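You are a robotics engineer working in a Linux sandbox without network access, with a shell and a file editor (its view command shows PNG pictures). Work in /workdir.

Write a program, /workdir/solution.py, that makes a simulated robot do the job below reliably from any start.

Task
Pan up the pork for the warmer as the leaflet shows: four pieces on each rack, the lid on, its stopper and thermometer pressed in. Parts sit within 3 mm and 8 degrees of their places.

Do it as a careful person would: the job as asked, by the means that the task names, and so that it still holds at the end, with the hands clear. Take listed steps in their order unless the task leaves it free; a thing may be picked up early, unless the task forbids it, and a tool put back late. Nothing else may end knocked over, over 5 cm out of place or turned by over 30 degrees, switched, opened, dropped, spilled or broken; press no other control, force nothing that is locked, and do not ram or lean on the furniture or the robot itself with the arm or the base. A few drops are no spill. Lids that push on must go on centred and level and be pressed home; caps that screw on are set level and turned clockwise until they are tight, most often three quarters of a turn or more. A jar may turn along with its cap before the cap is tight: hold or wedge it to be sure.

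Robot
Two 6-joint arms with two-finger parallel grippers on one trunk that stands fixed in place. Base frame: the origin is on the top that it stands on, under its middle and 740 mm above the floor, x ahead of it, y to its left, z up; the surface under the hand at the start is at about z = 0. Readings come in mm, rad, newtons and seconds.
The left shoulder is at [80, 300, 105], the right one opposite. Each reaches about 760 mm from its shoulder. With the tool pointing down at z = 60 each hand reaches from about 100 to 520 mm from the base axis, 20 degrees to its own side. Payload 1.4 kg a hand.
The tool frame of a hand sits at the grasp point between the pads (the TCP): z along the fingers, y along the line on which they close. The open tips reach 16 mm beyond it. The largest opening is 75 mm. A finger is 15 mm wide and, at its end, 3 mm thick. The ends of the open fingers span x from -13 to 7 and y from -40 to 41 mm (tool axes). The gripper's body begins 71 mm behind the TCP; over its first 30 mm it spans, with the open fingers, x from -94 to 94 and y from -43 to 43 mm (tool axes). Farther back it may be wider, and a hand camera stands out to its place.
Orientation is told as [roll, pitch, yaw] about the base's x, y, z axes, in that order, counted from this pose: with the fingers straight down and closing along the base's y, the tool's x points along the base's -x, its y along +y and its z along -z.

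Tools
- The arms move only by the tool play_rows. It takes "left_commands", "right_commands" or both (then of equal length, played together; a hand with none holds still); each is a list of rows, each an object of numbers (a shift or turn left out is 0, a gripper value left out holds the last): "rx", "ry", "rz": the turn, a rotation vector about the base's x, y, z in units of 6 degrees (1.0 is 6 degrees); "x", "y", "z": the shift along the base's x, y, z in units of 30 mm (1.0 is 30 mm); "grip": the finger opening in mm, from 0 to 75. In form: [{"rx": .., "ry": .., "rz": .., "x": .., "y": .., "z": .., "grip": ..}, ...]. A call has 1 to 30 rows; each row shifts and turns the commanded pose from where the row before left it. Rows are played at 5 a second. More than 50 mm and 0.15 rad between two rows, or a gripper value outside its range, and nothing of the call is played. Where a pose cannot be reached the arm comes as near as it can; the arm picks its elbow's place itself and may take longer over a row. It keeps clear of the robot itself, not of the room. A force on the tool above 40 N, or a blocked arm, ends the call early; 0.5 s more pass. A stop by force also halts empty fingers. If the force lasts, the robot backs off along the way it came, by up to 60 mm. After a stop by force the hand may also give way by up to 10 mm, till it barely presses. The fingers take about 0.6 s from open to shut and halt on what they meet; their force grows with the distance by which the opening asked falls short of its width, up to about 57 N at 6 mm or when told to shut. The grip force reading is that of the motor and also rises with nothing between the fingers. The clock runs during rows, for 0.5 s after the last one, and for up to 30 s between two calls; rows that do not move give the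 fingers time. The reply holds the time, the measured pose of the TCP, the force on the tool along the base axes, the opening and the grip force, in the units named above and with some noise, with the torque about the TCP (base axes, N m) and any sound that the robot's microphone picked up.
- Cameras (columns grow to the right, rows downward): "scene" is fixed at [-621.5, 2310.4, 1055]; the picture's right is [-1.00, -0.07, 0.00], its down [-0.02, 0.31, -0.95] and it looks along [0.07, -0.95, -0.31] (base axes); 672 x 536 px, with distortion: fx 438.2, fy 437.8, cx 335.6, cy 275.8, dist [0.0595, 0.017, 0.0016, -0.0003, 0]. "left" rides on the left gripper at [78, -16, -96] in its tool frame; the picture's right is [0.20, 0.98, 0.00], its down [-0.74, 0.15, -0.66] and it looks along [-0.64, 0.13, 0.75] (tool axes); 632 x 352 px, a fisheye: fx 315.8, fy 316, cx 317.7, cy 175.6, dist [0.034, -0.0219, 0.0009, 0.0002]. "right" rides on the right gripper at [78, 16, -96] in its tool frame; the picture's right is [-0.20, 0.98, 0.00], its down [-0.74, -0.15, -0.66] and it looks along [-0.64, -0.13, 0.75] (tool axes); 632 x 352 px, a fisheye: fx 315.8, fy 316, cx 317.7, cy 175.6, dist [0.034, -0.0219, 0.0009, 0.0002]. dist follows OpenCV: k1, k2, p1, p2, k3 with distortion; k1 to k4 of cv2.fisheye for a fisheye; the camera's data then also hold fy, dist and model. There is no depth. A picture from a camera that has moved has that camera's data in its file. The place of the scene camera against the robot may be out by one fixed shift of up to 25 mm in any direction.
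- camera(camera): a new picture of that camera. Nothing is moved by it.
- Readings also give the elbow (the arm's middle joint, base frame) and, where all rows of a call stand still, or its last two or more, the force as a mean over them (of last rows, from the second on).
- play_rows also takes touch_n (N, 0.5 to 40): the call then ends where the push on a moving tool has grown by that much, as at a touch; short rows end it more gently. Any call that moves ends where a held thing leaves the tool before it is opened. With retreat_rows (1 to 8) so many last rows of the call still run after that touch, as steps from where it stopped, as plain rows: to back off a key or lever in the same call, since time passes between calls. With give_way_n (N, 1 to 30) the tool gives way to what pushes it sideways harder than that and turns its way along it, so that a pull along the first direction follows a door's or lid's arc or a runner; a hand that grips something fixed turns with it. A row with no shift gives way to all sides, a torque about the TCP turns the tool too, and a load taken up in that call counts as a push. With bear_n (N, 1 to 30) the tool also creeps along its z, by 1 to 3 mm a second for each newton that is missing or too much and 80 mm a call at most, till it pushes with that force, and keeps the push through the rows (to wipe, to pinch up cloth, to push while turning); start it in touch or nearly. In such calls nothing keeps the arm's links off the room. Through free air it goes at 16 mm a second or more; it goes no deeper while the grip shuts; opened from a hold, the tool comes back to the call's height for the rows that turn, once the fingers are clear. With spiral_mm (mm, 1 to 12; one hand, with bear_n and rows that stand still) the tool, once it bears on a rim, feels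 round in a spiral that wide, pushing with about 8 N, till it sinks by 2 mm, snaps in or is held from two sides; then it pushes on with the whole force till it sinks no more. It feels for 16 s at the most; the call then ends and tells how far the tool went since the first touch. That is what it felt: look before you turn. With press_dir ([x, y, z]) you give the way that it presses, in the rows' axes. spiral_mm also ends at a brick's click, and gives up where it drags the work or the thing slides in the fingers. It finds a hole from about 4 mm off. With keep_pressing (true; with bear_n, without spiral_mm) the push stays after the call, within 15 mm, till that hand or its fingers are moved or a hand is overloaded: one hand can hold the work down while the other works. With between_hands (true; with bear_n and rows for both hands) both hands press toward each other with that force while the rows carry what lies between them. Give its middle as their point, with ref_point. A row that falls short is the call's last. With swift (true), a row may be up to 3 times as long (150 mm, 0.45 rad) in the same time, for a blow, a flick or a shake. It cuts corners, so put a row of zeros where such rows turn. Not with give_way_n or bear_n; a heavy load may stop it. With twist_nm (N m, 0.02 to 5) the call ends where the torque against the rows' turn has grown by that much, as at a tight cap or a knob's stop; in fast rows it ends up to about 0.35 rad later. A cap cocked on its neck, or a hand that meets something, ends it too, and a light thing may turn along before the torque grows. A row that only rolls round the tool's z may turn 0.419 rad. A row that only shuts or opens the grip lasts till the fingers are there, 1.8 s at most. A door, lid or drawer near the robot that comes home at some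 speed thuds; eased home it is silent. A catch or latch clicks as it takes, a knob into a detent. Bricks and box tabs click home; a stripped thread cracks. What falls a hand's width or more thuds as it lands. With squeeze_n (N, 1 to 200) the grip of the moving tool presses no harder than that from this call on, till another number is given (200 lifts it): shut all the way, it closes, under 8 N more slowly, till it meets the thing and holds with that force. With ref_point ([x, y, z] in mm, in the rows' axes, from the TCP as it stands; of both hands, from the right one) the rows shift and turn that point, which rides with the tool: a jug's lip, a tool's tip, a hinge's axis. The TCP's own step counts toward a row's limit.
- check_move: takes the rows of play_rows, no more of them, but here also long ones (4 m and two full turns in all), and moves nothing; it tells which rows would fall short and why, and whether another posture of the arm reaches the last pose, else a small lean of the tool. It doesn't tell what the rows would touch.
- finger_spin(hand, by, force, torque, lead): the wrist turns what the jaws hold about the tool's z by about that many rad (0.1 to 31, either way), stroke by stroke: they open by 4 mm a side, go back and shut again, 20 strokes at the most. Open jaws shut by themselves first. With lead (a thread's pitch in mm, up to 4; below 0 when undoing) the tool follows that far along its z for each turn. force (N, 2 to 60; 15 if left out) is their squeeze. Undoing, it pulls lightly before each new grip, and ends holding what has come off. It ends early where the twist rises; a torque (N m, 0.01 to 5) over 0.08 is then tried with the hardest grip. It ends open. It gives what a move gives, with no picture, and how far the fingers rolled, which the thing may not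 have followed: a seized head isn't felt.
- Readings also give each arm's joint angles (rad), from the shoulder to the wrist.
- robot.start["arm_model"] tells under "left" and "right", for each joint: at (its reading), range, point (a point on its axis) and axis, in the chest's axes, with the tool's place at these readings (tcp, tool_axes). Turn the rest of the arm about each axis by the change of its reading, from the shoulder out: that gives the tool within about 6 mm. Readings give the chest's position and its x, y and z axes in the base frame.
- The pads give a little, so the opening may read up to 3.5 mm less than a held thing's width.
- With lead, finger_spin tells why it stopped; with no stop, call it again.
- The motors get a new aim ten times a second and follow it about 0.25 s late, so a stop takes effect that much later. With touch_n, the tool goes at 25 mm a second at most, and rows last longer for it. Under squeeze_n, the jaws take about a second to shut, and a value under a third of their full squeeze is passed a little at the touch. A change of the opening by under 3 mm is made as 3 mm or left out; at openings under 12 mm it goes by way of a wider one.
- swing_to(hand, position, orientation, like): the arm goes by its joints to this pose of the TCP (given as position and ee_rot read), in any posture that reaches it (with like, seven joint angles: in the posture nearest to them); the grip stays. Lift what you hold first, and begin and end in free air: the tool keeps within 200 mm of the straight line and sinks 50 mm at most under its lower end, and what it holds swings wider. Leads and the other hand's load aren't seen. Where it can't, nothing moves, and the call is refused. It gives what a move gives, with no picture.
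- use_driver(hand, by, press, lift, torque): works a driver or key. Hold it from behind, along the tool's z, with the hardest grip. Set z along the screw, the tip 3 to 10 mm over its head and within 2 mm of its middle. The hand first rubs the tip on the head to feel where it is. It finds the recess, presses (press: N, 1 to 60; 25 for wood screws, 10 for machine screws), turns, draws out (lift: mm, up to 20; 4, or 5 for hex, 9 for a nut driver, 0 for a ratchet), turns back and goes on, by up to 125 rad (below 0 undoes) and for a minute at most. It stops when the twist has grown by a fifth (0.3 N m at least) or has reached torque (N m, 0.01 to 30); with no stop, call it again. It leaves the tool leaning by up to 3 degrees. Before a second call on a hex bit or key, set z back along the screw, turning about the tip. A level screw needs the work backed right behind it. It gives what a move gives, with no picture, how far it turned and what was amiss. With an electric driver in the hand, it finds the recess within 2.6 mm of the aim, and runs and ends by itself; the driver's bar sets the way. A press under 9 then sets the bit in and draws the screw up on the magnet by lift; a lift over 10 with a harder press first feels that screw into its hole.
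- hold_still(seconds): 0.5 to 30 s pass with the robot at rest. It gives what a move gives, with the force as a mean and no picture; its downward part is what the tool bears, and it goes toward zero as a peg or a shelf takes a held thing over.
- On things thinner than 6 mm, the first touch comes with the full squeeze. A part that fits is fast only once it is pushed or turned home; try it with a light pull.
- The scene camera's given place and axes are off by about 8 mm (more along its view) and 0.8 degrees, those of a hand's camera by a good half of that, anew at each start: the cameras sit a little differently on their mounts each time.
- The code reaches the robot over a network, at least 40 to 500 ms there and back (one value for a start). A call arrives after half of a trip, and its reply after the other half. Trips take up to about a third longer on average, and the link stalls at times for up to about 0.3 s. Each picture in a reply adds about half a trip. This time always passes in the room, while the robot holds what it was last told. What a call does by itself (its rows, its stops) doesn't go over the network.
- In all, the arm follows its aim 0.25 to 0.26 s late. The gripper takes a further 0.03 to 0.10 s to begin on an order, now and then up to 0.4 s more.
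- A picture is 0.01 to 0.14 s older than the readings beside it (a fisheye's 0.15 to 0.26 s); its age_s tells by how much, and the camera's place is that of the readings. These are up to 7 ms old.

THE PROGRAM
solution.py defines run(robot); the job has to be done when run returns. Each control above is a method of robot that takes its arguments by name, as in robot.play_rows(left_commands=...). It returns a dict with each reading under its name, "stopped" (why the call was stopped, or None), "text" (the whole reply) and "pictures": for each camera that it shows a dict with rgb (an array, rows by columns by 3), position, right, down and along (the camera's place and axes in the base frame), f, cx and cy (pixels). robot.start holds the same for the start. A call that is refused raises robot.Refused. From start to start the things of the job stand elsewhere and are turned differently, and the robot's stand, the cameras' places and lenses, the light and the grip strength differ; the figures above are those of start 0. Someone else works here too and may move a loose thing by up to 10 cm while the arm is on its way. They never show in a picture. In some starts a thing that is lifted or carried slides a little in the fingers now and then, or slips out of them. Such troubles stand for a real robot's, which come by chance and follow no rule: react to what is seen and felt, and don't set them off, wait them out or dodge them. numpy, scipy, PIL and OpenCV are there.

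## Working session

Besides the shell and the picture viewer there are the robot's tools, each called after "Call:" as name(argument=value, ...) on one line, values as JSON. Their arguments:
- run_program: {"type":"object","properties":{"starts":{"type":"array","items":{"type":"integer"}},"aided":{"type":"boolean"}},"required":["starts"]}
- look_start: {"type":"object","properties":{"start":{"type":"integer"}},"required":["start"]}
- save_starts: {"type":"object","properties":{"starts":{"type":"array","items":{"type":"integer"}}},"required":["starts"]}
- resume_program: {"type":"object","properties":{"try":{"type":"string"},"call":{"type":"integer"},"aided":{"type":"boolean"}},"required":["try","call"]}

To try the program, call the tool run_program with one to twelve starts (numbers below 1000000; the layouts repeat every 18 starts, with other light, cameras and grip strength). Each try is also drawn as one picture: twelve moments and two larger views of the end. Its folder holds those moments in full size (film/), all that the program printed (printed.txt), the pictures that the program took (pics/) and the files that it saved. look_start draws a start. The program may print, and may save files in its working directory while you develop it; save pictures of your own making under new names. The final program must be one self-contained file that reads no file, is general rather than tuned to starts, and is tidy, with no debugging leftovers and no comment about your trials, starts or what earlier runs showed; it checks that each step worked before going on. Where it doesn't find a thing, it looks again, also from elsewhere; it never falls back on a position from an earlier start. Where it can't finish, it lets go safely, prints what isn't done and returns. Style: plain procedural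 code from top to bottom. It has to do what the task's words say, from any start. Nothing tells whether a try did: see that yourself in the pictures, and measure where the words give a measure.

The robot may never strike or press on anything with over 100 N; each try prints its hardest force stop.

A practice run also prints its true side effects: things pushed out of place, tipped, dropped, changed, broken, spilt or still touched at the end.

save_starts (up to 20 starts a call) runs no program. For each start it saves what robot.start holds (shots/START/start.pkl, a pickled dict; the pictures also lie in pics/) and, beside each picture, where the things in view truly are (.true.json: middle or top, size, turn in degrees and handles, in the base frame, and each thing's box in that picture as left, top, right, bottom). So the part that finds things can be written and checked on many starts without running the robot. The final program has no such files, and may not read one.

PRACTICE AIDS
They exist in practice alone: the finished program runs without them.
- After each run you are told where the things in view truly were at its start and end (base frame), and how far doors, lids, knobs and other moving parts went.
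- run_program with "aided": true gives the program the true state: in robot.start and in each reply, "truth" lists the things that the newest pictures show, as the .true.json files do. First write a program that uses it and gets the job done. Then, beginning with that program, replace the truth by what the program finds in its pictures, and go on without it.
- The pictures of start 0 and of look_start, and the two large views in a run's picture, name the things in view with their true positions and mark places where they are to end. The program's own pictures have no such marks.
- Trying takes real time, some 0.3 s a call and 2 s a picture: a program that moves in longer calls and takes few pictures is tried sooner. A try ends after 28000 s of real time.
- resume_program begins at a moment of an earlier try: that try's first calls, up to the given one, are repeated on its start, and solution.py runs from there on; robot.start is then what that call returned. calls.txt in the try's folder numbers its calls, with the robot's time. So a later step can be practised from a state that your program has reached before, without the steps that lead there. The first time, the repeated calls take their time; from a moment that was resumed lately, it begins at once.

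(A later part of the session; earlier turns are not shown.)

```bash
cd /workdir; cat src/f_find.py src/f_roll.py src/g_space.py src/h_move.py
```

```text
# ------------------------------------------------------------------ finding things

WANTED = [PAN, GRATE, LOW_RACK, TALL_RACK, LID, HOLDER, LEAFLET] + [PORK] * 8 + [STOPPER, THERMOMETER]
SMALL = ("pork", "stopper", "thermometer")
ON_TABLE = np.array([60, 60, 0.3, 0.1 * DEG, 0.1 * DEG, 0.5])

BELLY = np.array(list(product(np.linspace(-44, 44, 23), (-12, 0, 12), [0])))
SLOPES = (turn(1, np.arange(-26, 27, 2)[:, None] * DEG) @ turn(0, np.arange(-12, 13, 4) * DEG)).reshape(-1, 4, 4)


def supports(world, thing):
    return solids(other for other in world.things if other is not thing and other.kind in (GRATE, PAN, LID, LOW_RACK, TALL_RACK))


def doubt(world, thing, pose):
    """The sizes of the errors of a pose that a search has given; pork may lie aslant on an edge."""
    kind = thing.kind
    if kind is PORK:
        ends = carry(pose, np.array([(x, 0, 0) for x in np.linspace(-52, 52, 9)]))
        gaps = distance_to(supports(world, thing), ends, 5)
        level = gaps.max() < 3 or (gaps.min() > 5 and abs(pose[2, 3]) < 3)
        return np.array([12, 12, 2, 1 * DEG, 1 * DEG, 12 * DEG] if level else [12, 12, 4, 3 * DEG, 6 * DEG, 12 * DEG])
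    return np.array([12, 12, 5, 2 * DEG, 2 * DEG, 0.01]) if kind.name in SMALL else ON_TABLE


def middle(kind, pose):
    return carry(pose, UP[None] * (kind.slabs[:, 2] + kind.slabs[:, 5]).max() / 2)[0]


def onto_support(world, thing, pose, eye):
    """Slide a small thing along the line of sight until it stands on something."""
    if thing.kind.name not in SMALL:
        return pose
    ray = middle(thing.kind, pose) - eye
    steps = (np.arange(150, -1, -3.0) - pose[2, 3])[:, None] / ray[2] * ray
    stands = np.r_[distance_to(supports(world, thing), pose[:3, 3] + steps[:-1], 1) < 1, True]
    return shift(*steps[stands.argmax()]) @ pose


def lying_like(rest, pose):
    """The pose at the spot and with the heading of pose that has the height and the tilt of rest."""
    return shift(*pose[:2, 3], rest[2, 3]) @ turn(2, heading(pose) - heading(rest)) @ shift(*-rest[:3, 3]) @ rest


def at_rest(world, thing, pose):
    """Let a piece of pork tilt and sink until it lies as low as what is under it allows."""
    if thing.kind is not PORK:
        return pose
    flat, levels = lying_like(shift(), pose), np.arange(0, pose[2, 3] + 22, 1.0)
    gaps = distance_to(supports(world, thing), carry(flat, BELLY * [1, 1, 0])[:, None] + np.outer(levels, UP), 1)
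    lifts = (np.where(gaps < 0.5, levels - gaps, 0).max(1) - carry(SLOPES, BELLY)[..., 2]).max(1)
    lowest = np.argmin(lifts + 5 * SLOPES[:, 2, 2])
    return shift(z=lifts[lowest]) @ flat @ SLOPES[lowest]


def sightings(world, view, things, centre, radius, floor=0.0):
    """Search one picture for things of these kinds; gives the fits that are worth a closer look."""
    aim(world, view)
    cache, results = {}, []
    for thing in things:
        kind = thing.kind
        for pose in search(view, kind, shift(z=floor), centre, radius, 9 if kind is PORK else 3, cache):
            pose = at_rest(world, thing, onto_support(world, thing, pose, view.camera[:3, 3]))
            effect = arm_effect(world, view.arm, view.joints, pose[:3, 3])
            spread = (effect @ world.spread @ effect.T + turned_spread(pose, doubt(world, thing, pose))
                      + fit_noise(kind, pose[:3, 3] - view.camera[:3, 3]))
            found = fit(view, kind, pose, spread, blinds(world, thing)[:1], pose)
            if found.score < 0.6 * kind.needed or found.surprise > 20:
                continue
            if kind.twins:
                found = best_twin(view, kind, found.pose, blinds(world, thing)[:1])[1]
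            if found.score > kind.needed and found.share > 0.35:
                results.append(Record(kind=kind, view=view, rest=pose, seen=inverse(view.camera) @ found.pose,
                                      quality=found.score * np.sqrt(found.share)))
    return sorted(results, key=lambda sighting: -sighting.quality)


def headed_like(pose, like):
    return pose @ turn(2, np.pi) if pose[:3, 0] @ like[:3, 0] < 0 else pose


def seen_pose(world, sighting):
    """Where a sighting puts its thing now."""
    aim(world, sighting.view)
    return sighting.view.camera @ sighting.seen


def adopt(world, thing, sighting):
    """Start a thing's estimate from a sighting, unless another thing is there."""
    pose = seen_pose(world, sighting)
    others = solids(other for other in world.things if other is not thing and other.kind is not HOLDER)
    if distance_to(others, middle(thing.kind, pose)[None], 0)[0] < 0:
        return False
    rest = at_rest(world, thing, lying_like(sighting.rest, pose))
    forget(world, thing, rest, doubt(world, thing, rest))
    return observe(world, sighting.view, thing, pose).good


def agreement(world, views, thing):
    """Fit a thing in all views, nearest first; how much more speaks for its being there than against it."""
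    ordered = sorted(views, key=lambda view: length(view.camera[:3, 3] - thing.pose[:3, 3]))
    fits = [observe(world, view, thing) for view in ordered if length(view.camera[:3, 3] - thing.pose[:3, 3]) < 680]
    return sum(found.share * (1 if found.good else -1) for found in fits)


def sight_table(world, views, things):
    """Search what each view shows of the table."""
    kinds = list({thing.kind.name: thing for thing in things}.values())
    results = []
    for view in views:
        ahead = view.camera[:3, 2] - 0.15 * view.camera[:3, 1]
        centre = view.camera[:3, 3] + ahead * min(view.camera[2, 3] / max(-ahead[2], 0.1), 500)
        results += sightings(world, view, kinds, centre, 390)
    return sorted(results, key=lambda sighting: -sighting.quality)


def calibrate(world, landmarks, candidates):
    """Learn the arms' errors from sightings of the parts that can be told from a single picture."""
    left = candidates
    for _ in range(2):
        waiting, left = left, []
        for sighting in waiting:
            thing, memory = next(thing for thing in landmarks if thing.kind is sighting.kind), remember(world)
            if not (adopt(world, thing, sighting) if thing.pose is None
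                    else observe(world, sighting.view, thing, headed_like(seen_pose(world, sighting), thing.pose)).good):
                recall(world, memory)
                left.append(sighting)
    for thing in landmarks:
        thing.pose = None
    world.spread *= 4


def identify(world, views, things, candidates):
    """Give each thing the best of the sightings that the other views bear out."""
    for thing in things:
        for sighting in [sighting for sighting in candidates if sighting.kind is thing.kind]:
            candidates.remove(sighting)
            memory = remember(world)
            if adopt(world, thing, sighting) and agreement(world, views, thing) > 0.5:
                break
            recall(world, memory)


# ------------------------------------------------------------------ how a piece of pork is rolled

# A piece looks much the same in all of its rests, so each piece has odds for its roll about its length.
ROLLS = np.array([0, 41, -41, 88, -88, 124, -124, 180]) * DEG
STEADINESS = np.array([8, 0.3, 0.3, 1, 1, 1, 1, 1])
AFTER_A_TUMBLE = np.array([0, 0.08, 0.08, 0.16, 0.16, 0.23, 0.23, 0.06])
WORTH_A_TEST = np.array([np.inf, 0.3, 0.3, 0.15, 0.15, 0.02, 0.02, 0.04])
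WIDTH_BY_ROLL = np.array([0, 10, 20, 27, 48, 56, 68, 76]) * DEG, (41.0, 42.3, 43.7, 44.0, 43.0, 41.4, 40.4, 38.1)


def rolled(angle):
    return shift(z=PORK_AXIS) @ turn(0, angle) @ shift(z=-PORK_AXIS)


def likelihood(miss, sigma):
    return np.exp(-0.5 * (miss / sigma) ** 2)


def roll_odds(thing):
    odds = thing.odds * thing.outline_odds
    return odds / odds.sum()


def suspected_roll(thing):
    """The way, 1 or -1, in which a piece may well lie rolled; 0 if it is taken to be upright."""
    doubts = roll_odds(thing) / WORTH_A_TEST
    return np.sign(ROLLS[doubts.argmax()]) if doubts.max() > 1 else 0


def tumble(thing, chance):
    thing.odds = (1 - chance) * thing.odds / thing.odds.sum() + chance * AFTER_A_TUMBLE


def note_rest(world, thing):
    """A piece that is found at a new spot may have tumbled, above all if it has come off the grate."""
    if length(thing.pose[:3, 3] - thing.lay) > 20:
        grate = solids(other for other in world.things if other.kind is GRATE)
        tumble(thing, 0.25 if distance_to(grate, thing.pose[None, :3, 3], 25)[0] > 25 else 0.02)
    thing.lay = thing.pose[:3, 3]


def note_outline(thing, spots):
    """Seen from above, the ends of a rolled piece bend toward its flat side."""
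    x, y = (spots - spots.mean(0)).T
    bend = (y - x * (x @ y) / (x @ x)) @ x ** 2 / (x @ x)
    thing.outline_odds = likelihood(bend - 0.95 * np.sin(ROLLS), 0.6) + 0.01


def note_pinch(arm, thing):
    """A piece is a little wider or narrower between the fingers as it is rolled against them."""
    _, y, z = (inverse(thing.pose) @ tool_pose(arm))[:3, 1]
    widths = np.interp(np.arcsin(np.abs(np.sin(ROLLS - np.arctan2(z, y)))), *WIDTH_BY_ROLL)
    thing.odds = thing.odds * (likelihood(arm.opening - widths, 0.7) + 0.004)


def odds_after_tipping(odds, angle):
    """A piece that is let go rolls into a rest close by, a steady one above all."""
    chances = STEADINESS * likelihood((ROLLS[:, None] - angle - ROLLS + np.pi) % (2 * np.pi) - np.pi, 25 * DEG)
    return odds @ (chances / chances.sum(1, keepdims=True))


# ------------------------------------------------------------------ free space

WALL_X = 768.0
TABLE = (shift(), np.array([slab(1500, 1500, 0, -500, 0)]))
WALL = (shift(WALL_X), np.array([slab(500, 1500, 0, 0, 1500, 500)]))
FIXTURES = [(shift(), np.array([slab(55, 55, 55, 0, 110), slab(32, 32, 32, 0, 900)]))]
FIXTURES += [(mount(hand), np.array([slab(100, 36, 0, -105, -98), slab(40, 40, 40, -105, 35), slab(85, 85, 85, -30, 45)])) for hand in SIDE]
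UPPER_ARM_BALLS = [(1, 0, 0, z, 36) for z in (60, 110, 160, 210)]
ARM_BALLS = ([(2, 0, 0, 0, 42)] + [(2, -60, 0, z, 34) for z in (45, 95, 145, 195, 245)]
             + [(3, 0, 0, 37, 36), (4, 0, 0, 0, 36), (5, 0, 0, 42, 32)])
LEVERS = np.array([400, 400, 350, 230, 190, 130])
MARGIN_ON_THE_WAY, BENT_ELBOW = 18.0, 0.75


def hand_balls(arm, opening):
    """Balls that fill the gripper and its camera, as rows of link, x, y, z and radius."""
    balls = [(x, y, -86, 16) for x in (-9, -32, -55, -78) for y in (-27, 0, 27)] + [(25, 0, -105, 18), (55, 0, -112, 18)]
    balls += [(*carry(arm.camera, np.array([[x, y, -12]]))[0], 13) for x in (-9, 9) for y in (-9, 9)]
    for z in (14.5, 10, 5, 0, -6, -13, -21, -30, -40, -51, -63):
        back, radius = (np.interp(-z, (-16, 10.4, 53.3), values) for values in ((-5.5, -27, -64), (1.3, 3.8, 12.7)))
        count = round((6.7 - back) / max(2 * radius, 5) + 0.5)
        balls += [(x, side * (opening / 2 + radius), z, radius) for side in (1, -1)
                  for x in np.linspace(back + radius, 6.7 - radius, count)]
    return np.insert(balls, 0, 6, axis=1)


def hull(kind):
    """Points on the edges of a thing's slabs."""
    spacing = np.clip(kind.slabs[:, 3:5].max() / 6, 8, 18)
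    return np.vstack([strip(loop(half_x + corner, half_y + corner, corner, z + side * half_z, x, y), spacing)[:, :3]
                      for x, y, z, half_x, half_y, half_z, corner, _ in kind.slabs for side in (-1, 1)])


def placed_balls(frames, balls):
    balls = np.array(balls, float)
    frames = frames[..., balls[:, 0].astype(int), :3, :]
    return np.einsum("...ij,...j->...i", frames[..., :3], balls[:, 1:4]) + frames[..., 3], balls[:, 4]


def obstacles(world, skip=None):
    return [TABLE, WALL] + FIXTURES + solids(thing for thing in world.things if thing is not skip) + world.unexplored


def other_arm(world, arm):
    return world.arms["left" if arm.hand == "right" else "right"]


def as_solid(arm):
    balls = UPPER_ARM_BALLS + ARM_BALLS + [(6, x, 0, z, 48) for x, z in ((-55, -75), (0, -75), (65, -100), (-10, -20))]
    centres, radii = placed_balls(true_links(arm, arm.joints), balls)
    return shift(), np.array([slab(r, r, r, z - r, z + r, x, y) for (x, y, z), r in zip(centres, radii)])


def clearance(arm, joints, around, opening, load=None):
    """The gap that the arm, and the points of a load in its tool frame, leave at each of these postures."""
    balls = [ARM_BALLS, hand_balls(arm, opening)]
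    if load is not None:
        balls.append(np.c_[np.full(len(load), 6), load, np.zeros(len(load))])
    gaps = []
    for batch in np.array_split(joints, len(joints) // 100 + 1):
        frames = true_links(arm, batch)
        centres, radii = placed_balls(frames, np.vstack(balls))
        gap = distance_to(around, centres, 62)
        own, own_radii = placed_balls(frames, UPPER_ARM_BALLS)
        hand = slice(len(ARM_BALLS), None)
        gap[:, hand] = np.minimum(gap[:, hand], (length(centres[:, hand, None] - own[:, None]) - own_radii).min(-1))
        gaps.append((gap - radii).min(-1))
    return np.concatenate(gaps)


def like_failures(arm, tools):
    """How much these poses of the tool resemble those in which something went wrong."""
    return sum(np.exp(-np.sum(((tools - failed)[..., :3, :] / [0.4, 0.4, 0.4, 100]) ** 2, (-2, -1))) for failed in arm.failures)


def load_of(arm):
    return carry(arm.held.grip, hull(arm.held.kind)) if arm.held else None


def route(world, arm, goal, opening):
    """Postures from the present one to goal whose straight connections are free and keep a load level."""
    around = obstacles(world, arm.held) + [as_solid(other_arm(world, arm))]
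    ends, load, opening = np.array([arm.joints, goal]), load_of(arm), max(opening, arm.opening)
    end_gaps = clearance(arm, ends, around, opening, load) - 1.5

    def tilts(joints):
        return np.arccos(np.clip((links(arm.hand, joints)[:, 6] @ arm.held.grip)[:, 2, 2], -1, 1))

    def free(joints):
        needed = np.minimum((end_gaps + 0.08 * length((joints[:, None] - ends) * LEVERS)).min(1), MARGIN_ON_THE_WAY)
        level = tilts(joints) < tilts(ends).max() + leeway * arm.held.kind.sway if arm.held else True
        return level & (clearance(arm, joints, around, opening, load) > needed)

    def connected(first, second):
        return free(np.linspace(first, second, int(length((second - first) * LEVERS) / 12) + 2)).all()

    for leeway in (1, 1, 2, 3):
        if connected(*ends):
            return ends
        shares = np.clip(world.random.uniform(-0.3, 1.3, (400, 1)), 0, 1)
        strays = world.random.normal((0, -0.2, -0.1, 0, 0, 0), 0.35, (400, 6)) * world.random.uniform(0.2, 1.3, (400, 1))
        vias = ends[0] + shares * (ends[1] - ends[0]) + strays
        vias = vias[(joint_room(vias) > 0.08) & (vias[:, 2] > BENT_ELBOW)]
        nodes = np.vstack([ends, vias[free(vias)][:90]])
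        costs, checked = length((nodes[:, None] - nodes) * LEVERS) + 80, set()
        while len(checked) < 300:
            totals, previous = dijkstra(costs, indices=1, return_predecessors=True)
            if np.isinf(totals[0]):
                break
            path = [0]
            while path[-1] != 1:
                path.append(previous[path[-1]])
            for edge in set(zip(path, path[1:])) - checked:
                checked.add(edge)
                if not connected(*nodes[list(edge)]):
                    costs[edge] = costs[edge[::-1]] = np.inf
                    break
            else:
                return nodes[path]
    raise Setback("no free way for the " + arm.hand + " arm")


# ------------------------------------------------------------------ moves

ROW_KEYS, ROW_UNIT = ("x", "y", "z", "rx", "ry", "rz"), np.array([30, 30, 30, 6 * DEG, 6 * DEG, 6 * DEG])
PARKED = np.array([-1.3, -0.3, 1.5, 1.4, 1.57, 0.0])
STIFFNESS = np.array([80, 80, 80, 10, 10, 10])


def send(world, arm, steps, opening=None, **options):
    """Play up to 30 shifts and turns of the tool."""
    grip = {} if opening is None else {"grip": float(opening)}
    rows = [dict(zip(ROW_KEYS, (step / ROW_UNIT).tolist()), **grip) for step in steps]
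    return note(world, world.robot.play_rows(**{arm.hand + "_commands": rows}, **options))


def shortfall(reply):
    return max(map(float, re.findall(r"short by ([\d.]+) mm", reply["text"])), default=0.0)


def play(world, arm, steps, opening=None, **options):
    """Play shifts and turns of the tool; any stop is a setback."""
    for first in range(0, len(steps), 30):
        reply = send(world, arm, steps[first:first + 30], opening, **options)
        if reply["stopped"]:
            raise Setback(f"the {arm.hand} arm was stopped: {reply['stopped']}")
        if shortfall(reply) > 6:
            raise Setback(f"the {arm.hand} arm fell short of its goal")


def weight(arm):
    return 9.81 * arm.held.kind.mass if arm.held else 0.0


def braced(arm, joints, push=0.0):
    """The angles to command so that the soft joints stay at these under the load and a push straight down."""
    frames = true_links(arm, joints)
    per_newton = (weight_torques(arm.hand, frames, 1 / 9.81) - weight_torques(arm.hand, frames)) / STIFFNESS
    return joints + np.multiply(push - weight(arm), per_newton)


def steps_through(arm, postures):
    tools = links(arm.hand, postures)[:, 6]
    return [difference(after, before) for before, after in zip(tools, tools[1:])]


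def eased(rows):
    """Shares of a way at the ends of at least this many rows, of which the first and the last are short."""
    sizes = np.r_[0, 0.5, np.ones(max(int(np.ceil(rows)) - 1, 0)), 0.5]
    return np.cumsum(sizes) / sizes.sum()


def travel(world, arm, goal, opening=None):
    """Go to a posture by a free way."""
    if joint_room(goal) < 0:
        raise Setback(f"out of the {arm.hand} arm's reach")
    for _ in range(2):
        postures = braced(arm, route(world, arm, goal, opening or 0))
        pace, steps = (32, 0.1) if arm.held else (46, 0.14), []
        for start, end in zip(postures, postures[1:]):
            shares = np.linspace(0, 1, 40)
            bits = np.reshape(steps_through(arm, start + np.outer(shares, end - start)), (-1, 2, 3))
            rows = np.r_[0, np.cumsum((length(bits) / pace).max(1))]
            steps += steps_through(arm, start + np.outer(np.interp(eased(rows[-1]) * rows[-1], rows, shares), end - start))
        play(world, arm, steps + [np.zeros(6)], opening)
        if length(steps_through(arm, np.array([arm.joints, goal]))[0][:3]) < 20:
            break


def step_to(arm, tool):
    """The shift and turn to command so that the tool truly gets to this pose."""
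    joints = joints_for(arm, tool) - arm.slack
    if joint_room(joints) < -0.03:
        raise Setback(f"out of the {arm.hand} arm's reach")
    return steps_through(arm, braced(arm, np.array([arm.joints, joints])))[0]


def slide(world, arm, tool, pace=15.0, **options):
    """Move the tool straight to a pose, by pace mm a row; gives the step that was commanded."""
    step = step_to(arm, tool)
    shares = np.diff(eased(max(length(step[:3]) / pace, length(step[3:]) / 0.06)))
    play(world, arm, np.r_[shares, 0][:, None] * step, **options)
    return step


def settle(world, arm, tool, within=0.6):
    """Take out what friction and sag have left of a move; false, and eased off again, if something is in the way."""
    lag = np.zeros(6)
    for allowed in within * np.linspace(1, 2.6, 10):
        if length(step_to(arm, tool) * [1, 1, 0.5, 40, 40, 40]) < allowed:
            break
        slide(world, arm, tool)
        lag += step_to(arm, tool)
        if length(lag[:3]) > 11:
            play(world, arm, [-lag / 3] * 3)
            return False
    return True


def grip(world, arm, opening, squeeze=200):
    play(world, arm, [np.zeros(6)], opening, squeeze_n=squeeze)


def take_weight(world, arm):
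    """Brace the arm for the thing that it has just gripped, without moving the tool."""
    play(world, arm, steps_through(arm, braced(arm, arm.joints, np.linspace(weight(arm), 0, 3)[:, None])) + [np.zeros(6)])


def can_be_commanded(arm, postures, opening):
    """Which postures the robot accepts as an aim: those within its joints' ranges and clear of its own body."""
    return (joint_room(postures) > 0) & (clearance(arm, postures, FIXTURES, opening) > 6)


def press(world, arm, most):
    """Push straight down, harder and harder, and ease off again; true if something snapped home."""
    postures, snapped, done = braced(arm, arm.joints, np.arange(0, most + 1, 2)[:, None]), False, 0
    last = np.r_[can_be_commanded(arm, postures, arm.opening), False].argmin() - 1
    while not snapped and done < last:
        reply = send(world, arm, steps_through(arm, postures[done:min(done + 2, last) + 1]) + [np.zeros(6)])
        snapped = "snap" in reply["text"]
        if reply["stopped"]:
            return snapped
        if shortfall(reply) > 3:
            break
        done = min(done + 2, last)
    play(world, arm, steps_through(arm, postures[np.r_[done:0:-2, 0]]) + [np.zeros(6)])
    return snapped


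def make_room(world, arm):
    """Get the other arm out of this one's way."""
    other = other_arm(world, arm)
    if length((other.joints - PARKED) * LEVERS) > 40:
        travel(world, other, PARKED)
```

```bash
cd /workdir; cat src/i_look.py
```

```text
# ------------------------------------------------------------------ looking

SURVEY = [((-1.4, -0.2, 1.4, 1.4, 1.2, 1.9), 75), ((-1.3, 0.5, 0.7, 1.4, 0.8, 1.9), 75),
          ((-0.5, -0.4, 1.8, 1.4, 0.7, 1.9), 75), ((-0.7, 0.0, 1.4, 1.3, 0.6, 1.9), 0),
          ((0.3, 0.4, 0.8, 1.4, 1.1, 1.9), 0), ((0.3, 0.1, 1.3, 1.2, 0.7, 1.9), 0),
          ((0.3, -0.3, 1.75, 1.4, 1.57, 0.0), 75), ((1.2, -0.6, 2.0, 1.4, 2.6, -1.9), 0),
          ((0.2, -0.2, 1.7, 1.4, 2.5, -1.9), 0), ((-0.6, -0.1, 1.5, 1.4, 2.2, -1.5), 75)]
WANDER = np.array([0.25, 0.25, 0.05, 0.02 * DEG, 0.02 * DEG, 0.1 * DEG])
PLAY_IN_THE_FINGERS = np.array([1.2, 0.4, 1.2, 1 * DEG, 2.5 * DEG, 1.5 * DEG])


def missing(world):
    return [thing for thing in world.things if thing.pose is None]


def note_table(world):
    """The table reaches at least as far to the sides as the things on it."""
    sides = np.concatenate([carry(thing.pose, hull(thing.kind))[:, 1] for thing in world.things if thing.pose is not None])
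    world.table = np.array([(0, sides.min()), (WALL_X - 20, sides.max())])


def tour(world, stray=0.0):
    """Pictures of the whole table from both hands."""
    views = []
    for arm in (world.arms["right"], world.arms["left"]):
        make_room(world, arm)
        for posture, opening in SURVEY:
            travel(world, arm, posture + stray * world.random.uniform(-1, 1, 6), opening)
            views.append(take_view(world, arm))
            if opening:
                find_camera_mount(arm, views[-1])
    return views


def find_missing(world, views):
    """Search pictures for the things that have no pose; the large ones first, for the others may stand on them."""
    for small in (False, True):
        things = [thing for thing in missing(world) if (thing.kind.name in SMALL) == small]
        if things:
            identify(world, views, things, sight_table(world, views, things))


def survey(world):
    """Find all things and the errors of the arms."""
    for kind in WANTED:
        add_thing(world, kind)
    world.unexplored = [(shift(), np.array([slab(350, 900, 0, 0, 100, 480)]))]
    views = tour(world)
    landmarks = [thing for thing in world.things if thing.kind in (PAN, GRATE, LOW_RACK, TALL_RACK)]
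    candidates = sight_table(world, views, landmarks)
    calibrate(world, landmarks, candidates)
    identify(world, views, landmarks, candidates)
    find_missing(world, views)
    if missing(world):
        find_missing(world, tour(world, 0.1))
    world.unexplored = []
    note_table(world)


def follow(world, view, thing):
    """Search a picture for a thing that is no longer where it was; what it carries goes along."""
    memory, before = remember(world), thing.pose
    floor = before[2, 3] if thing.place else 0.0
    for sighting in sightings(world, view, [thing], before[:3, 3], 140, floor):
        if adopt(world, thing, sighting):
            if thing.kind.period == np.pi:
                thing.pose = headed_like(thing.pose, before)
            for rider in riders(world, thing):
                forget(world, rider, thing.pose @ inverse(before) @ rider.pose, NEAR / 2)
            return True
        recall(world, memory)
    return False


def skin_in_sight(world, view, thing):
    """The points of a piece's skin that a picture shows squarely, and which of them look like meat."""
    samples = carry_edges(thing.pose, thing.kind.skin)
    samples = samples[np.sum(unit(view.camera[:3, 3] - samples[:, :3]) * samples[:, 9:12], 1) > 0.4]
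    points = samples[in_sight(view, samples, blinds(world, thing)[0]), :3]
    if len(points) < 0.25 * len(samples):
        return points[:0], np.zeros(0, bool)
    return points, sample(view.images[MEAT], project(carry(inverse(view.camera), points))) > 0.5


def mottle_at(view, points):
    """The pattern of meat at points in the tool frame, scaled so that equal patterns have the product 1."""
    values = sample(view.images[MOTTLE], project(carry(inverse(view.arm.camera), points)))
    return unit(values - values.mean(-1, keepdims=True))


def note_mottle(world, arm, thing):
    """Note how the piece that has just been taken looks; false if there is no meat between the fingers."""
    view = take_view(world, arm)
    points, is_meat = skin_in_sight(world, view, thing)
    thing.marks = carry(inverse(tool_pose(arm)), points[is_meat])
    thing.mottle = mottle_at(view, thing.marks) if is_meat.any() else None
    return is_meat.sum() >= 0.5 * len(points)


def track_grip(view, thing):
    """See by its mottle how a held piece has slid and turned between the fingers."""
    if thing.mottle is None:
        return False
    best = np.zeros(3)
    for size, counts in ((1, (9, 9, 21)), (0.3, (7, 7, 11)), (0.08, (5, 5, 7))):
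        tries = best + size * np.array(list(product(*(np.linspace(-1, 1, count) for count in counts))))
        moves = turn(1, tries[:, 2] * 40 * DEG)
        moves[:, [0, 2], 3] = 12 * tries[:, :2]
        matches = mottle_at(view, carry(moves, thing.marks)) @ thing.mottle
        index = np.argmax(matches - 0.12 * length(tries) ** 2)
        best = tries[index]
    if matches[index] > 0.45:
        thing.grip = moves[index] @ thing.first_grip
        thing.pose = tool_pose(view.arm) @ thing.grip
    return matches[index] > 0.45


def refit_grip(world, view, thing):
    """See how the held thing sits in the fingers; if it is not as it was taken, it has slid."""
    tool = view.camera @ inverse(view.arm.camera)
    expected = tool @ thing.first_grip
    lever = np.kron(np.eye(2), tool[:3, :3])
    lever[:3, 3:] = np.cross(tool[:3, :3].T, expected[:3, 3] - carry(tool, 8 * UP[None])).T
    noise = fit_noise(thing.kind, expected[:3, 3] - view.camera[:3, 3])
    for slid, looseness in enumerate((1, np.array([6, 1, 6, 2, 4, 2]))):
        spread = lever @ np.diag((looseness * PLAY_IN_THE_FINGERS) ** 2) @ lever.T
        found = fit(view, thing.kind, expected, spread + noise, blinds(world, thing))
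        if found.score > thing.kind.needed and found.surprise < 16:
            if slid or is_exact(thing.kind):
                thing.pose = nudge(expected, spread @ np.linalg.solve(spread + noise, found.step))
                thing.grip = inverse(tool) @ thing.pose
            if slid:
                thing.first_grip = thing.grip
            return True
    return False


def verify(world, view, thing):
    """Whether a picture shows a thing where it is expected, and whether it shows clearly that it has gone."""
    if thing.kind is PORK:
        _, is_meat = skin_in_sight(world, view, thing)
        return is_meat.sum() > 0.6 * len(is_meat), is_meat.sum() < 0.4 * len(is_meat)
    found = (observe if is_exact(thing.kind) else examine)(world, view, thing)
    return found.good, found.share > 0.6 and found.score < 0.4 * thing.kind.needed


def look(world, arm, wanted=None):
    """Take a picture and bring all that it shows up to date; what has clearly gone, or is wanted, is searched for."""
    view, lost = take_view(world, arm), []
    for thing in sorted(world.things, key=lambda thing: (thing.kind.roughness, thing.kind is PAN)):
        thing.seen = False
        if thing is arm.held:
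            thing.seen = track_grip(view, thing) if thing.kind is PORK else refit_grip(world, view, thing)
        elif thing.pose is not None and not thing.covered and length(thing.pose[:3, 3] - view.camera[:3, 3]) < 480:
            loosen(world, thing, WANDER)
            thing.seen, gone = verify(world, view, thing)
            if (gone and not thing.place) or (thing is wanted and not thing.seen and thing.kind is not PORK):
                lost.append(thing)
    for thing in lost:
        thing.seen = follow(world, view, thing)
        thing.checked = False
    return view


def viewpoint(world, points, distance, directions, stray, used):
    """An empty hand and a posture from which it sees some points, from near one of the directions but a new one."""
    centre, offers = points.mean(0), []
    screens = solids(thing for thing in world.things if thing.kind.opaque)
    for arm in [arm for arm in world.arms.values() if not arm.held]:
        wished = unit(world.random.choice(directions, 8000))
        away = unit(world.random.normal(wished, (stray, stray, 0)))
        cameras = np.tile(np.eye(4), (len(away), 1, 1))
        cameras[:, :3, :3] = Rotation.random(len(away), world.random).as_matrix()
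        cameras[:, :3, 3] = centre + away * distance * world.random.uniform(0.9, 1.25, (len(away), 1))
        joints = joints_for(arm, cameras @ inverse(arm.camera))
        good = np.flatnonzero((joint_room(joints) > 0.08) & (np.sum(cameras[:, :3, 2] * away, 1) < -0.6))
        hidden = 1 - in_picture(Record(camera=cameras[good], free=free_pixels(arm)), points).mean(1)
        sight_lines = centre + away[good, None] * np.linspace(60, distance, 12)[:, None]
        costs = 5000 * hidden + length((joints[good] - arm.joints) * LEVERS) + 500 * length(away - wished)[good] ** 2
        costs += sum(800 * np.exp(-(length(away[good] - side) / 0.4) ** 2) for side in used)
        costs += 2000 * (distance_to(screens, sight_lines, 5).min(1) < 5)
        costs += 500 * like_failures(arm, cameras[good] @ inverse(arm.camera)) + 600 * (joints[good, 2] < BENT_ELBOW)
        free = clearance(arm, joints[good], obstacles(world), arm.opening) > MARGIN_ON_THE_WAY
        offers += [(cost, arm, joints[index], away[index]) for cost, index in zip(costs[free], good[free])]
    if not offers and stray < 0.5:
        return viewpoint(world, points, distance, directions, stray + 0.2, used)
    if not offers:
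        raise Setback("no place to look from")
    _, arm, posture, side = min(offers, key=lambda offer: offer[0])
    used.append(side)
    return arm, posture


def surroundings(thing, margin):
    """A grid of points at half a thing's height that reaches beyond it by a margin."""
    half = (np.abs(thing.kind.slabs[:, :2]) + thing.kind.slabs[:, 3:5] + thing.kind.slabs[:, 6:7]).max(0) + margin
    grid = np.array(list(product(np.linspace(-1, 1, 9) * half[0], np.linspace(-1, 1, 5) * half[1], [0])))
    return carry(thing.pose, grid + middle(thing.kind, shift()))


def look_at(world, thing, points, distance, directions=(UP,), stray=0.02, used=None):
    """Go and look at a thing from where these points are in view."""
    arm, posture = viewpoint(world, points, distance, directions, stray, [] if used is None else used)
    make_room(world, arm)
    travel(world, arm, posture)
    return look(world, arm, thing)


def above(thing):
    """The directions from which a thing is measured: pork from over its ends, where their height does not matter."""
    return [unit(UP + 0.2 * end * thing.pose[:3, 0] * [1, 1, 0]) for end in (-1, 1)] if thing.kind is PORK else [UP]


def centre_pork(world, view, thing):
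    """Measure a piece from over both ends; the picture at hand serves for one if it was taken from there."""
    centre = middle(PORK, thing.pose)
    towards = unit(view.camera[:3, 3] - centre)
    loosen(world, thing, (3, 3, 0, 0, 0, 0))
    for direction in sorted(above(thing), key=lambda direction: -direction @ towards):
        if length(direction - towards) > 0.08 or length(view.camera[:3, 3] - centre) > 260:
            view = look_at(world, thing, surroundings(thing, 10), 190, [direction])
        if thing.seen:
            measure_pork(world, view, thing)
    if not thing.place:
        thing.pose = at_rest(world, thing, thing.pose)
    note_rest(world, thing)


def inspect(world, thing):
    """Measure a thing from above; if it isn't there, look from several sides and at last on the whole table."""
    near, before, used = 190 if thing.kind.name in SMALL else 280, thing.pose, []
    for margin, distance, stray in ((10, near, 0.02), (30, 240, 0.4), (80, 320, 0.4), (80, 320, 0.4), (80, 320, 0.4)):
        view = look_at(world, thing, surroundings(thing, margin), distance, above(thing), stray, used)
        if thing.kind is PORK:
            found = examine(world, view, thing)
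            thing.seen = (found.good and found.surprise < 10) or follow(world, view, thing) or thing.seen
        if thing.seen:
            break
    else:
        thing.pose = thing.place = None
        return find_missing(world, tour(world, 0.1))
    if thing.kind is PORK:
        centre_pork(world, view, thing)
    if thing.kind.twins and not riders(world, thing):
        aim(world, view)
        thing.pose = thing.pose @ best_twin(view, thing.kind, thing.pose, blinds(world, thing))[0]
    if thing.kind is LID and thing.place:
        points = np.vstack([surroundings(thing, 10), surroundings(thing.place.parent, 20)])
        corners = np.array(list(product((-0.5, 0.5), (-0.5, 0.5), [0.75]))) @ thing.pose[:3, :3].T
        look_at(world, thing, points, 360, corners, 0.1)
    thing.checked = len(used) == 1 or length((thing.pose - before)[:3, 3]) < 5
```

```bash
cd /workdir; cat src/j_plan.py
```

```text
# ------------------------------------------------------------------ grasps and plans

BACKED_OFF = shift(15, 0, -65)
FIRST_LIFT, MOST_SAG = 45.0, 41.0
NO_PLAN = Record(cost=np.inf)
RELAY_COSTS = {"stopper": 4.0, "thermometer": 12.0}
PARKED_ARM = np.array([slab(125, 125, 125, 0, 350)])


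def grasp_family(points, tip_depth, opening, pitches, tilts=(0, 1, 1), yaws=(0,), leeway=0):
    """Grasps round each (x, z, cost) point of a thing, which the finger tips pass by tip_depth.

    The hand pitches about the line on which it closes and tilts across it; both are given in
    degrees as the largest angle, the step, and the angle that counts as one unit of cost.
    Gaps may be leeway mm tighter than usual.
    """
    poses, costs = [], []
    for (x, z, cost), yaw, pitch, tilt in product(points, yaws, *(np.arange(-most, most + 1, step) for most, step, _ in (pitches, tilts))):
        beyond = np.clip((tip_depth - 6 * abs(np.sin(pitch * DEG))) / np.cos(pitch * DEG), 3.5, 14)
        poses.append(shift(x, 0, z) @ turn(2, yaw * DEG) @ turn(0, tilt * DEG) @ turn(1, pitch * DEG) @ FINGERS_DOWN @ shift(z=beyond - 16))
        costs.append(cost + (pitch / pitches[2]) ** 2 + abs(tilt) / tilts[2])
    return Record(poses=np.array(poses), costs=np.array(costs), opening=opening, leeway=leeway)


def tab_grasps(deck):
    return (grasp_family([(0, deck + 22, 0)], 12, 36, (48, 4, 40), yaws=[90]),
            grasp_family([(0, deck + 24, 10)], 10, 24, (56, 2, 40), (6, 6, 3), yaws=[90], leeway=3))


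def set_handling(kind, *families, width, alike=2, squeeze=200, sway=12 * DEG, engages=8, press=0, accuracy=1.4):
    """How a kind is held, the usual grasps first; it is alike in so many headings and bears a tilt of sway on the way.

    It meets its place from the height engages, is pressed in with press newtons and has to sit within accuracy.
    """
    vars(kind).update(families=families, width=width, turns=turn(2, np.arange(alike) * 2 * np.pi / alike), squeeze=squeeze,
                      sway=sway, engages=engages, press=press, accuracy=accuracy)


set_handling(PORK, grasp_family([(0, 20, 0)], 10.5, 56, (50, 10, 40), (10, 10, 8)),
             grasp_family([(0, 20, 4), (0, 26, 4.5), (0, 30, 6), (-15, 26, 6), (15, 26, 6)], 10.5, 50, (50, 10, 40), (30, 10, 12)),
             grasp_family([(0, 22, 12), (0, 26, 12)], 7, 49, (40, 20, 40), (45, 15, 30), leeway=3), width=42, squeeze=25, sway=np.pi)
TIPPING, TIPPING_ANGLE = grasp_family([(0, PORK_AXIS, 0)], 7, 55, (30, 10, 25), (43, 86, 60), leeway=1.5), 65 * DEG
set_handling(LOW_RACK, *tab_grasps(LOW_DECK), width=4)
set_handling(TALL_RACK, *tab_grasps(TALL_DECK), width=4)
set_handling(LID, grasp_family([(0, HANDLE_Z, 0)], 14, 44, (49, 7, 50), (49, 7, 60), yaws=[0, 180]),
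             grasp_family([(0, HANDLE_Z, 10)], 12, 32, (52, 8, 50), (52, 8, 60), yaws=[0, 180], leeway=2), width=12, alike=1,
             engages=14, accuracy=3.2)
set_handling(STOPPER, grasp_family([(0, 21, 0)], 7, 31, (56, 4, 30)),
             grasp_family([(0, 22, 4)], 6, 26, (60, 4, 30), leeway=3), width=16, alike=36, sway=np.pi, engages=12, press=22)
set_handling(THERMOMETER, grasp_family([(0, 32, 0), (0, 35, 1)], 5, 58, (56, 4, 40)),
             grasp_family([(0, 32, 4)], 7, 58, (56, 4, 40), (32, 8, 8)),
             grasp_family([(0, 33, 8)], 5, 51, (60, 4, 40), (16, 8, 8), leeway=3), width=42, alike=36, sway=np.pi, engages=25, press=18)


def pose_of(place):
    return place.parent.pose @ place.offset if place.parent else place.offset


def stroke_costs(arm, strokes, around, opening, wanted, leeway):
    """What tight joints and tight gaps make strokes of four tool poses cost; infinite where they can't be made."""
    costs = np.full(wanted.shape, np.inf)
    joints = joints_for(arm, strokes[wanted])
    room, gap = joint_room(joints).min(1), np.zeros(len(joints))
    reached = room > 0.05 - leeway / 100
    gap[reached] = clearance(arm, joints[reached].reshape(-1, 6), around, opening).reshape(-1, 4).min(1)
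    tightness = 4 * np.maximum(0.25 - room, 0) + 0.15 * np.maximum(7 - gap, 0) + np.maximum(-gap, 0)
    costs[wanted] = np.where(reached & (gap > 0.5 - leeway), tightness, np.inf)
    return costs


def stroke(pose, step):
    return np.array([nudge(pose, share * step) for share in np.linspace(0, 1, 4)])


def force_costs(arm, tools, push, opening):
    """What a push, or a pull if negative, costs: the more the wrist yields the more, and much if it can't be commanded."""
    joints = joints_for(arm, tools)
    aims = braced(arm, joints, push + weight(arm))
    here, there = (links(arm.hand, angles)[..., 6, :3, 3] for angles in (joints, aims))
    possible = can_be_commanded(arm, aims, opening) & (there[..., 2] - here[..., 2] < MOST_SAG)
    return 3 * length(aims - joints) + 5 * ~possible


def ways_up(arm, kind, pose, around, rise):
    """The strokes by which a thing may leave a pose, each with its cost and the cheapest first.

    With a rise it must go straight up by so much, and may tip a little where the wrist can't keep it level.
    Without, it may go aslant, toward the arm or out from under something.
    """
    inward, across = unit(np.array([(mount(arm.hand) - pose)[:3, 3], pose[:3, 1]]) * [1, 1, 0])
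    if rise:
        return [(tip / 4, stroke(pose, np.r_[rise * (1 + tip / 60) * UP, tip * DEG * np.cross(UP, inward)])) for tip in (0, 7, 12)]
    ways, points = [], hull(kind)
    for slant in (np.zeros(3), 0.4 * inward, 0.9 * inward, 0.5 * across, -0.5 * across):
        poses = stroke(pose, np.r_[FIRST_LIFT * (UP + slant), 0, 0, 0])
        gap = distance_to(around, carry(poses[1:], points), 4).min()
        if gap > 3 or not slant.any():
            ways.append((length(slant) + np.clip(1 - gap, 0, 2), poses))
    return sorted(ways, key=lambda way: way[0])


def access(world, arm, thing, pose, family, rise=None):
    """Per grasp, the best way to have a hand at a thing with this pose and to get both away from there."""
    kind, around = thing.kind, obstacles(world, thing) + [(mount(other_arm(world, arm).hand), PARKED_ARM)]
    turns, grasps, leeway = kind.turns, family.poses, family.leeway
    tools = pose @ turns[:, None] @ grasps
    balls = hand_balls(arm, family.opening)
    fits = (distance_to([(shift(), kind.slabs)], carry(grasps, balls[:, 1:4]), 20) > balls[:, 4] - 3 * leeway).all(1)
    backing = tools[:, :, None] @ stroke(shift(), difference(BACKED_OFF, shift()))
    costs = stroke_costs(arm, backing, around, family.opening, np.tile(fits, (len(turns), 1)), leeway)
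    reached, push = np.isfinite(costs), kind.press if rise and kind.press else -9.81 * kind.mass
    costs[reached] += 2 * like_failures(arm, tools[reached]) + force_costs(arm, tools[reached], push, kind.width)
    lifts, lift_costs = np.zeros(costs.shape + (4, 4)), np.full(costs.shape, np.inf)
    for cost, poses in ways_up(arm, kind, pose, around, rise):
        wanted, lift = np.isfinite(costs) & np.isinf(lift_costs), poses @ inverse(pose)
        lifts[wanted] = lift[-1]
        lift_costs[wanted] = cost + stroke_costs(arm, lift @ tools[:, :, None], around, kind.width, wanted, leeway)[wanted]
    best = (costs + lift_costs).argmin(0), np.arange(len(grasps))
    return Record(family=family, costs=(costs + lift_costs)[best], turns=turns[best[0]], lifts=lifts[best],
                  joints=np.nan_to_num(solve_joints(arm.hand, tools[best])))


def transfer(arm, thing, place, taking, giving):
    family = taking.family
    costs = family.costs + taking.costs + giving.costs + np.sum((giving.joints - taking.joints)[:, 3:] ** 2, 1) / 12
    best = costs.argmin()
    return Record(arm=arm, thing=thing, place=place, cost=costs[best], lift=taking.lifts[best], opening=family.opening,
                  grasp=taking.turns[best] @ family.poses[best], roll=0.0)


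def is_possible(way):
    return np.isfinite(way.costs).any()


def loose(world, kind):
    return [thing for thing in world.things if thing.kind is kind and not thing.place and thing.pose is not None]


def cheapest(plans):
    return min(plans, key=lambda plan: plan.cost, default=NO_PLAN)


def free_spots(world, thing):
    """Places on the grate or the table where a thing would lie free, those between the arms first; pork may need room to roll."""
    grate = next(other for other in world.things if other.kind is GRATE)
    around, points = obstacles(world, thing), hull(thing.kind)
    draws = world.random.uniform((90, -300, 0), (560, 620, np.pi), (3000, 3))
    draws = draws[np.argsort(np.hypot(draws[:, 0] - 280, draws[:, 1]) * world.random.uniform(1, 3, len(draws)))]
    for room, (x, y, yaw) in product((45, 30, 15) if suspected_roll(thing) else (15,), draws):
        pose = shift(x, y) @ turn(2, yaw)
        footprint = carry(pose, points)
        on_grate = thing.kind is PORK and np.all(np.abs(carry(inverse(grate.pose), footprint)[:, :2]) + room < (161, 143))
        on_table = np.all((footprint[:, :2] > world.table[0]) & (footprint[:, :2] < world.table[1]))
        others = [solid for solid in around if solid is not TABLE and not (on_grate and solid[1] is GRATE.slabs)]
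        pose[2, 3] = GRATE_TOP if on_grate else 0
        if on_table and distance_to(others, carry(pose, points), room).min() > room:
            yield Record(kind=thing.kind, parent=None, offset=pose, rise=None)


def relays(world, thing, places, family, roll=0.0):
    """Plans that bring a thing to a free spot from which an arm can take it on to one of the places, and undo a roll."""
    arms, plans = list(world.arms.values()), []
    taking = {arm: access(world, arm, thing, thing.pose @ rolled(roll), family) for arm in arms}
    takers = [arm for arm in arms if is_possible(taking[arm])]
    if not takers:
        return []
    for later in thing.kind.families:
        giving = {(arm, place): access(world, arm, thing, pose_of(place), later, place.rise) for arm in arms for place in places}
        if any(map(is_possible, giving.values())):
            break
    for spot in islice(free_spots(world, thing), 60):
        there = {arm: access(world, arm, thing, spot.offset, later) for arm in arms}
        onward = cheapest(transfer(arm, thing, place, there[arm], giving[arm, place]) for arm in arms for place in places)
        if np.isfinite(onward.cost):
            spot.offset[2, 3] += 8 if roll else 0
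            plan = cheapest(transfer(arm, thing, spot, taking[arm], there[arm] if family is later
                                     else access(world, arm, thing, spot.offset, family)) for arm in takers)
            plan.cost = RELAY_COSTS.get(thing.kind.name, 2.5) + plan.cost / 3 + onward.cost + 0.5 * (spot.offset[2, 3] < GRATE_TOP)
            plan.grasp, plan.roll = rolled(roll) @ plan.grasp, roll
            plans += [plan] * int(np.isfinite(plan.cost))
        if len(plans) == 10:
            break
    return plans


def choose_transfer(world, things, places):
    """The best way to get one of these things to one of these places, or to a spot on the way there."""
    kind, arms, plans = things[0].kind, list(world.arms.values()), []
    for family in kind.families:
        taking = {(arm, thing): access(world, arm, thing, thing.pose, family) for arm in arms for thing in things}
        giving = {(arm, place): access(world, arm, things[0], pose_of(place), family, place.rise) for arm in arms for place in places}
        plans += [transfer(arm, thing, place, taking[arm, thing], giving[arm, place]) for arm in arms for thing in things for place in places]
        if cheapest(plans).cost > RELAY_COSTS.get(kind.name, 2.5) + 1:
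            easiest = min(things, key=lambda thing: min((family.costs + taking[arm, thing].costs).min() for arm in arms))
            plans += relays(world, easiest, places, family)
        if cheapest(plans).cost < 6.5:
            break
    return cheapest(plans)


def clearing(world, thing):
    """Plans that take the loose part which lies closest to a thing out of the way."""
    points = carry(thing.pose, hull(thing.kind))
    gaps = {(other, place): distance_to(solids([other]), points, 80).min() for step in world.steps for place in step[:1]
            for other in loose(world, place.kind) if other is not thing}
    return [plan for other, place in sorted(gaps, key=gaps.get)[:1] if gaps[other, place] < 80
            for plan in relays(world, other, [place], other.kind.families[0])]


def ways_forward(world, things, places):
    """Plans toward getting one of these things to one of these places: for upright ones first, then for rolled ones."""
    upright = [thing for thing in things if not suspected_roll(thing)]
    for choice in filter(None, ([thing for thing in upright if thing.checked], [thing for thing in upright if not thing.checked])):
        yield choose_transfer(world, choice, places)
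    doubtful = [thing for thing in things if suspected_roll(thing)]
    for thing in doubtful:
        yield cheapest(relays(world, thing, places, TIPPING, suspected_roll(thing) * TIPPING_ANGLE))
    for family, thing in product(PORK.families, doubtful):
        yield cheapest(relays(world, thing, places, family))


def choose_lid_heading(world, places):
    """The lid fits either way round: take the way in which it and then its fittings are easiest to put on."""
    seat, costs = places[0], []
    for offset in (seat.offset, seat.offset @ turn(2, np.pi)):
        memory, seat.offset, total = remember(world), offset, 0.0
        for place in places:
            for thing in loose(world, place.kind):
                total += min(choose_transfer(world, [thing], [place]).cost, 30)
                thing.pose = pose_of(place)
        recall(world, memory)
        costs.append(total)
    if costs[0] < costs[1]:
        seat.offset = seat.offset @ turn(2, np.pi)
```

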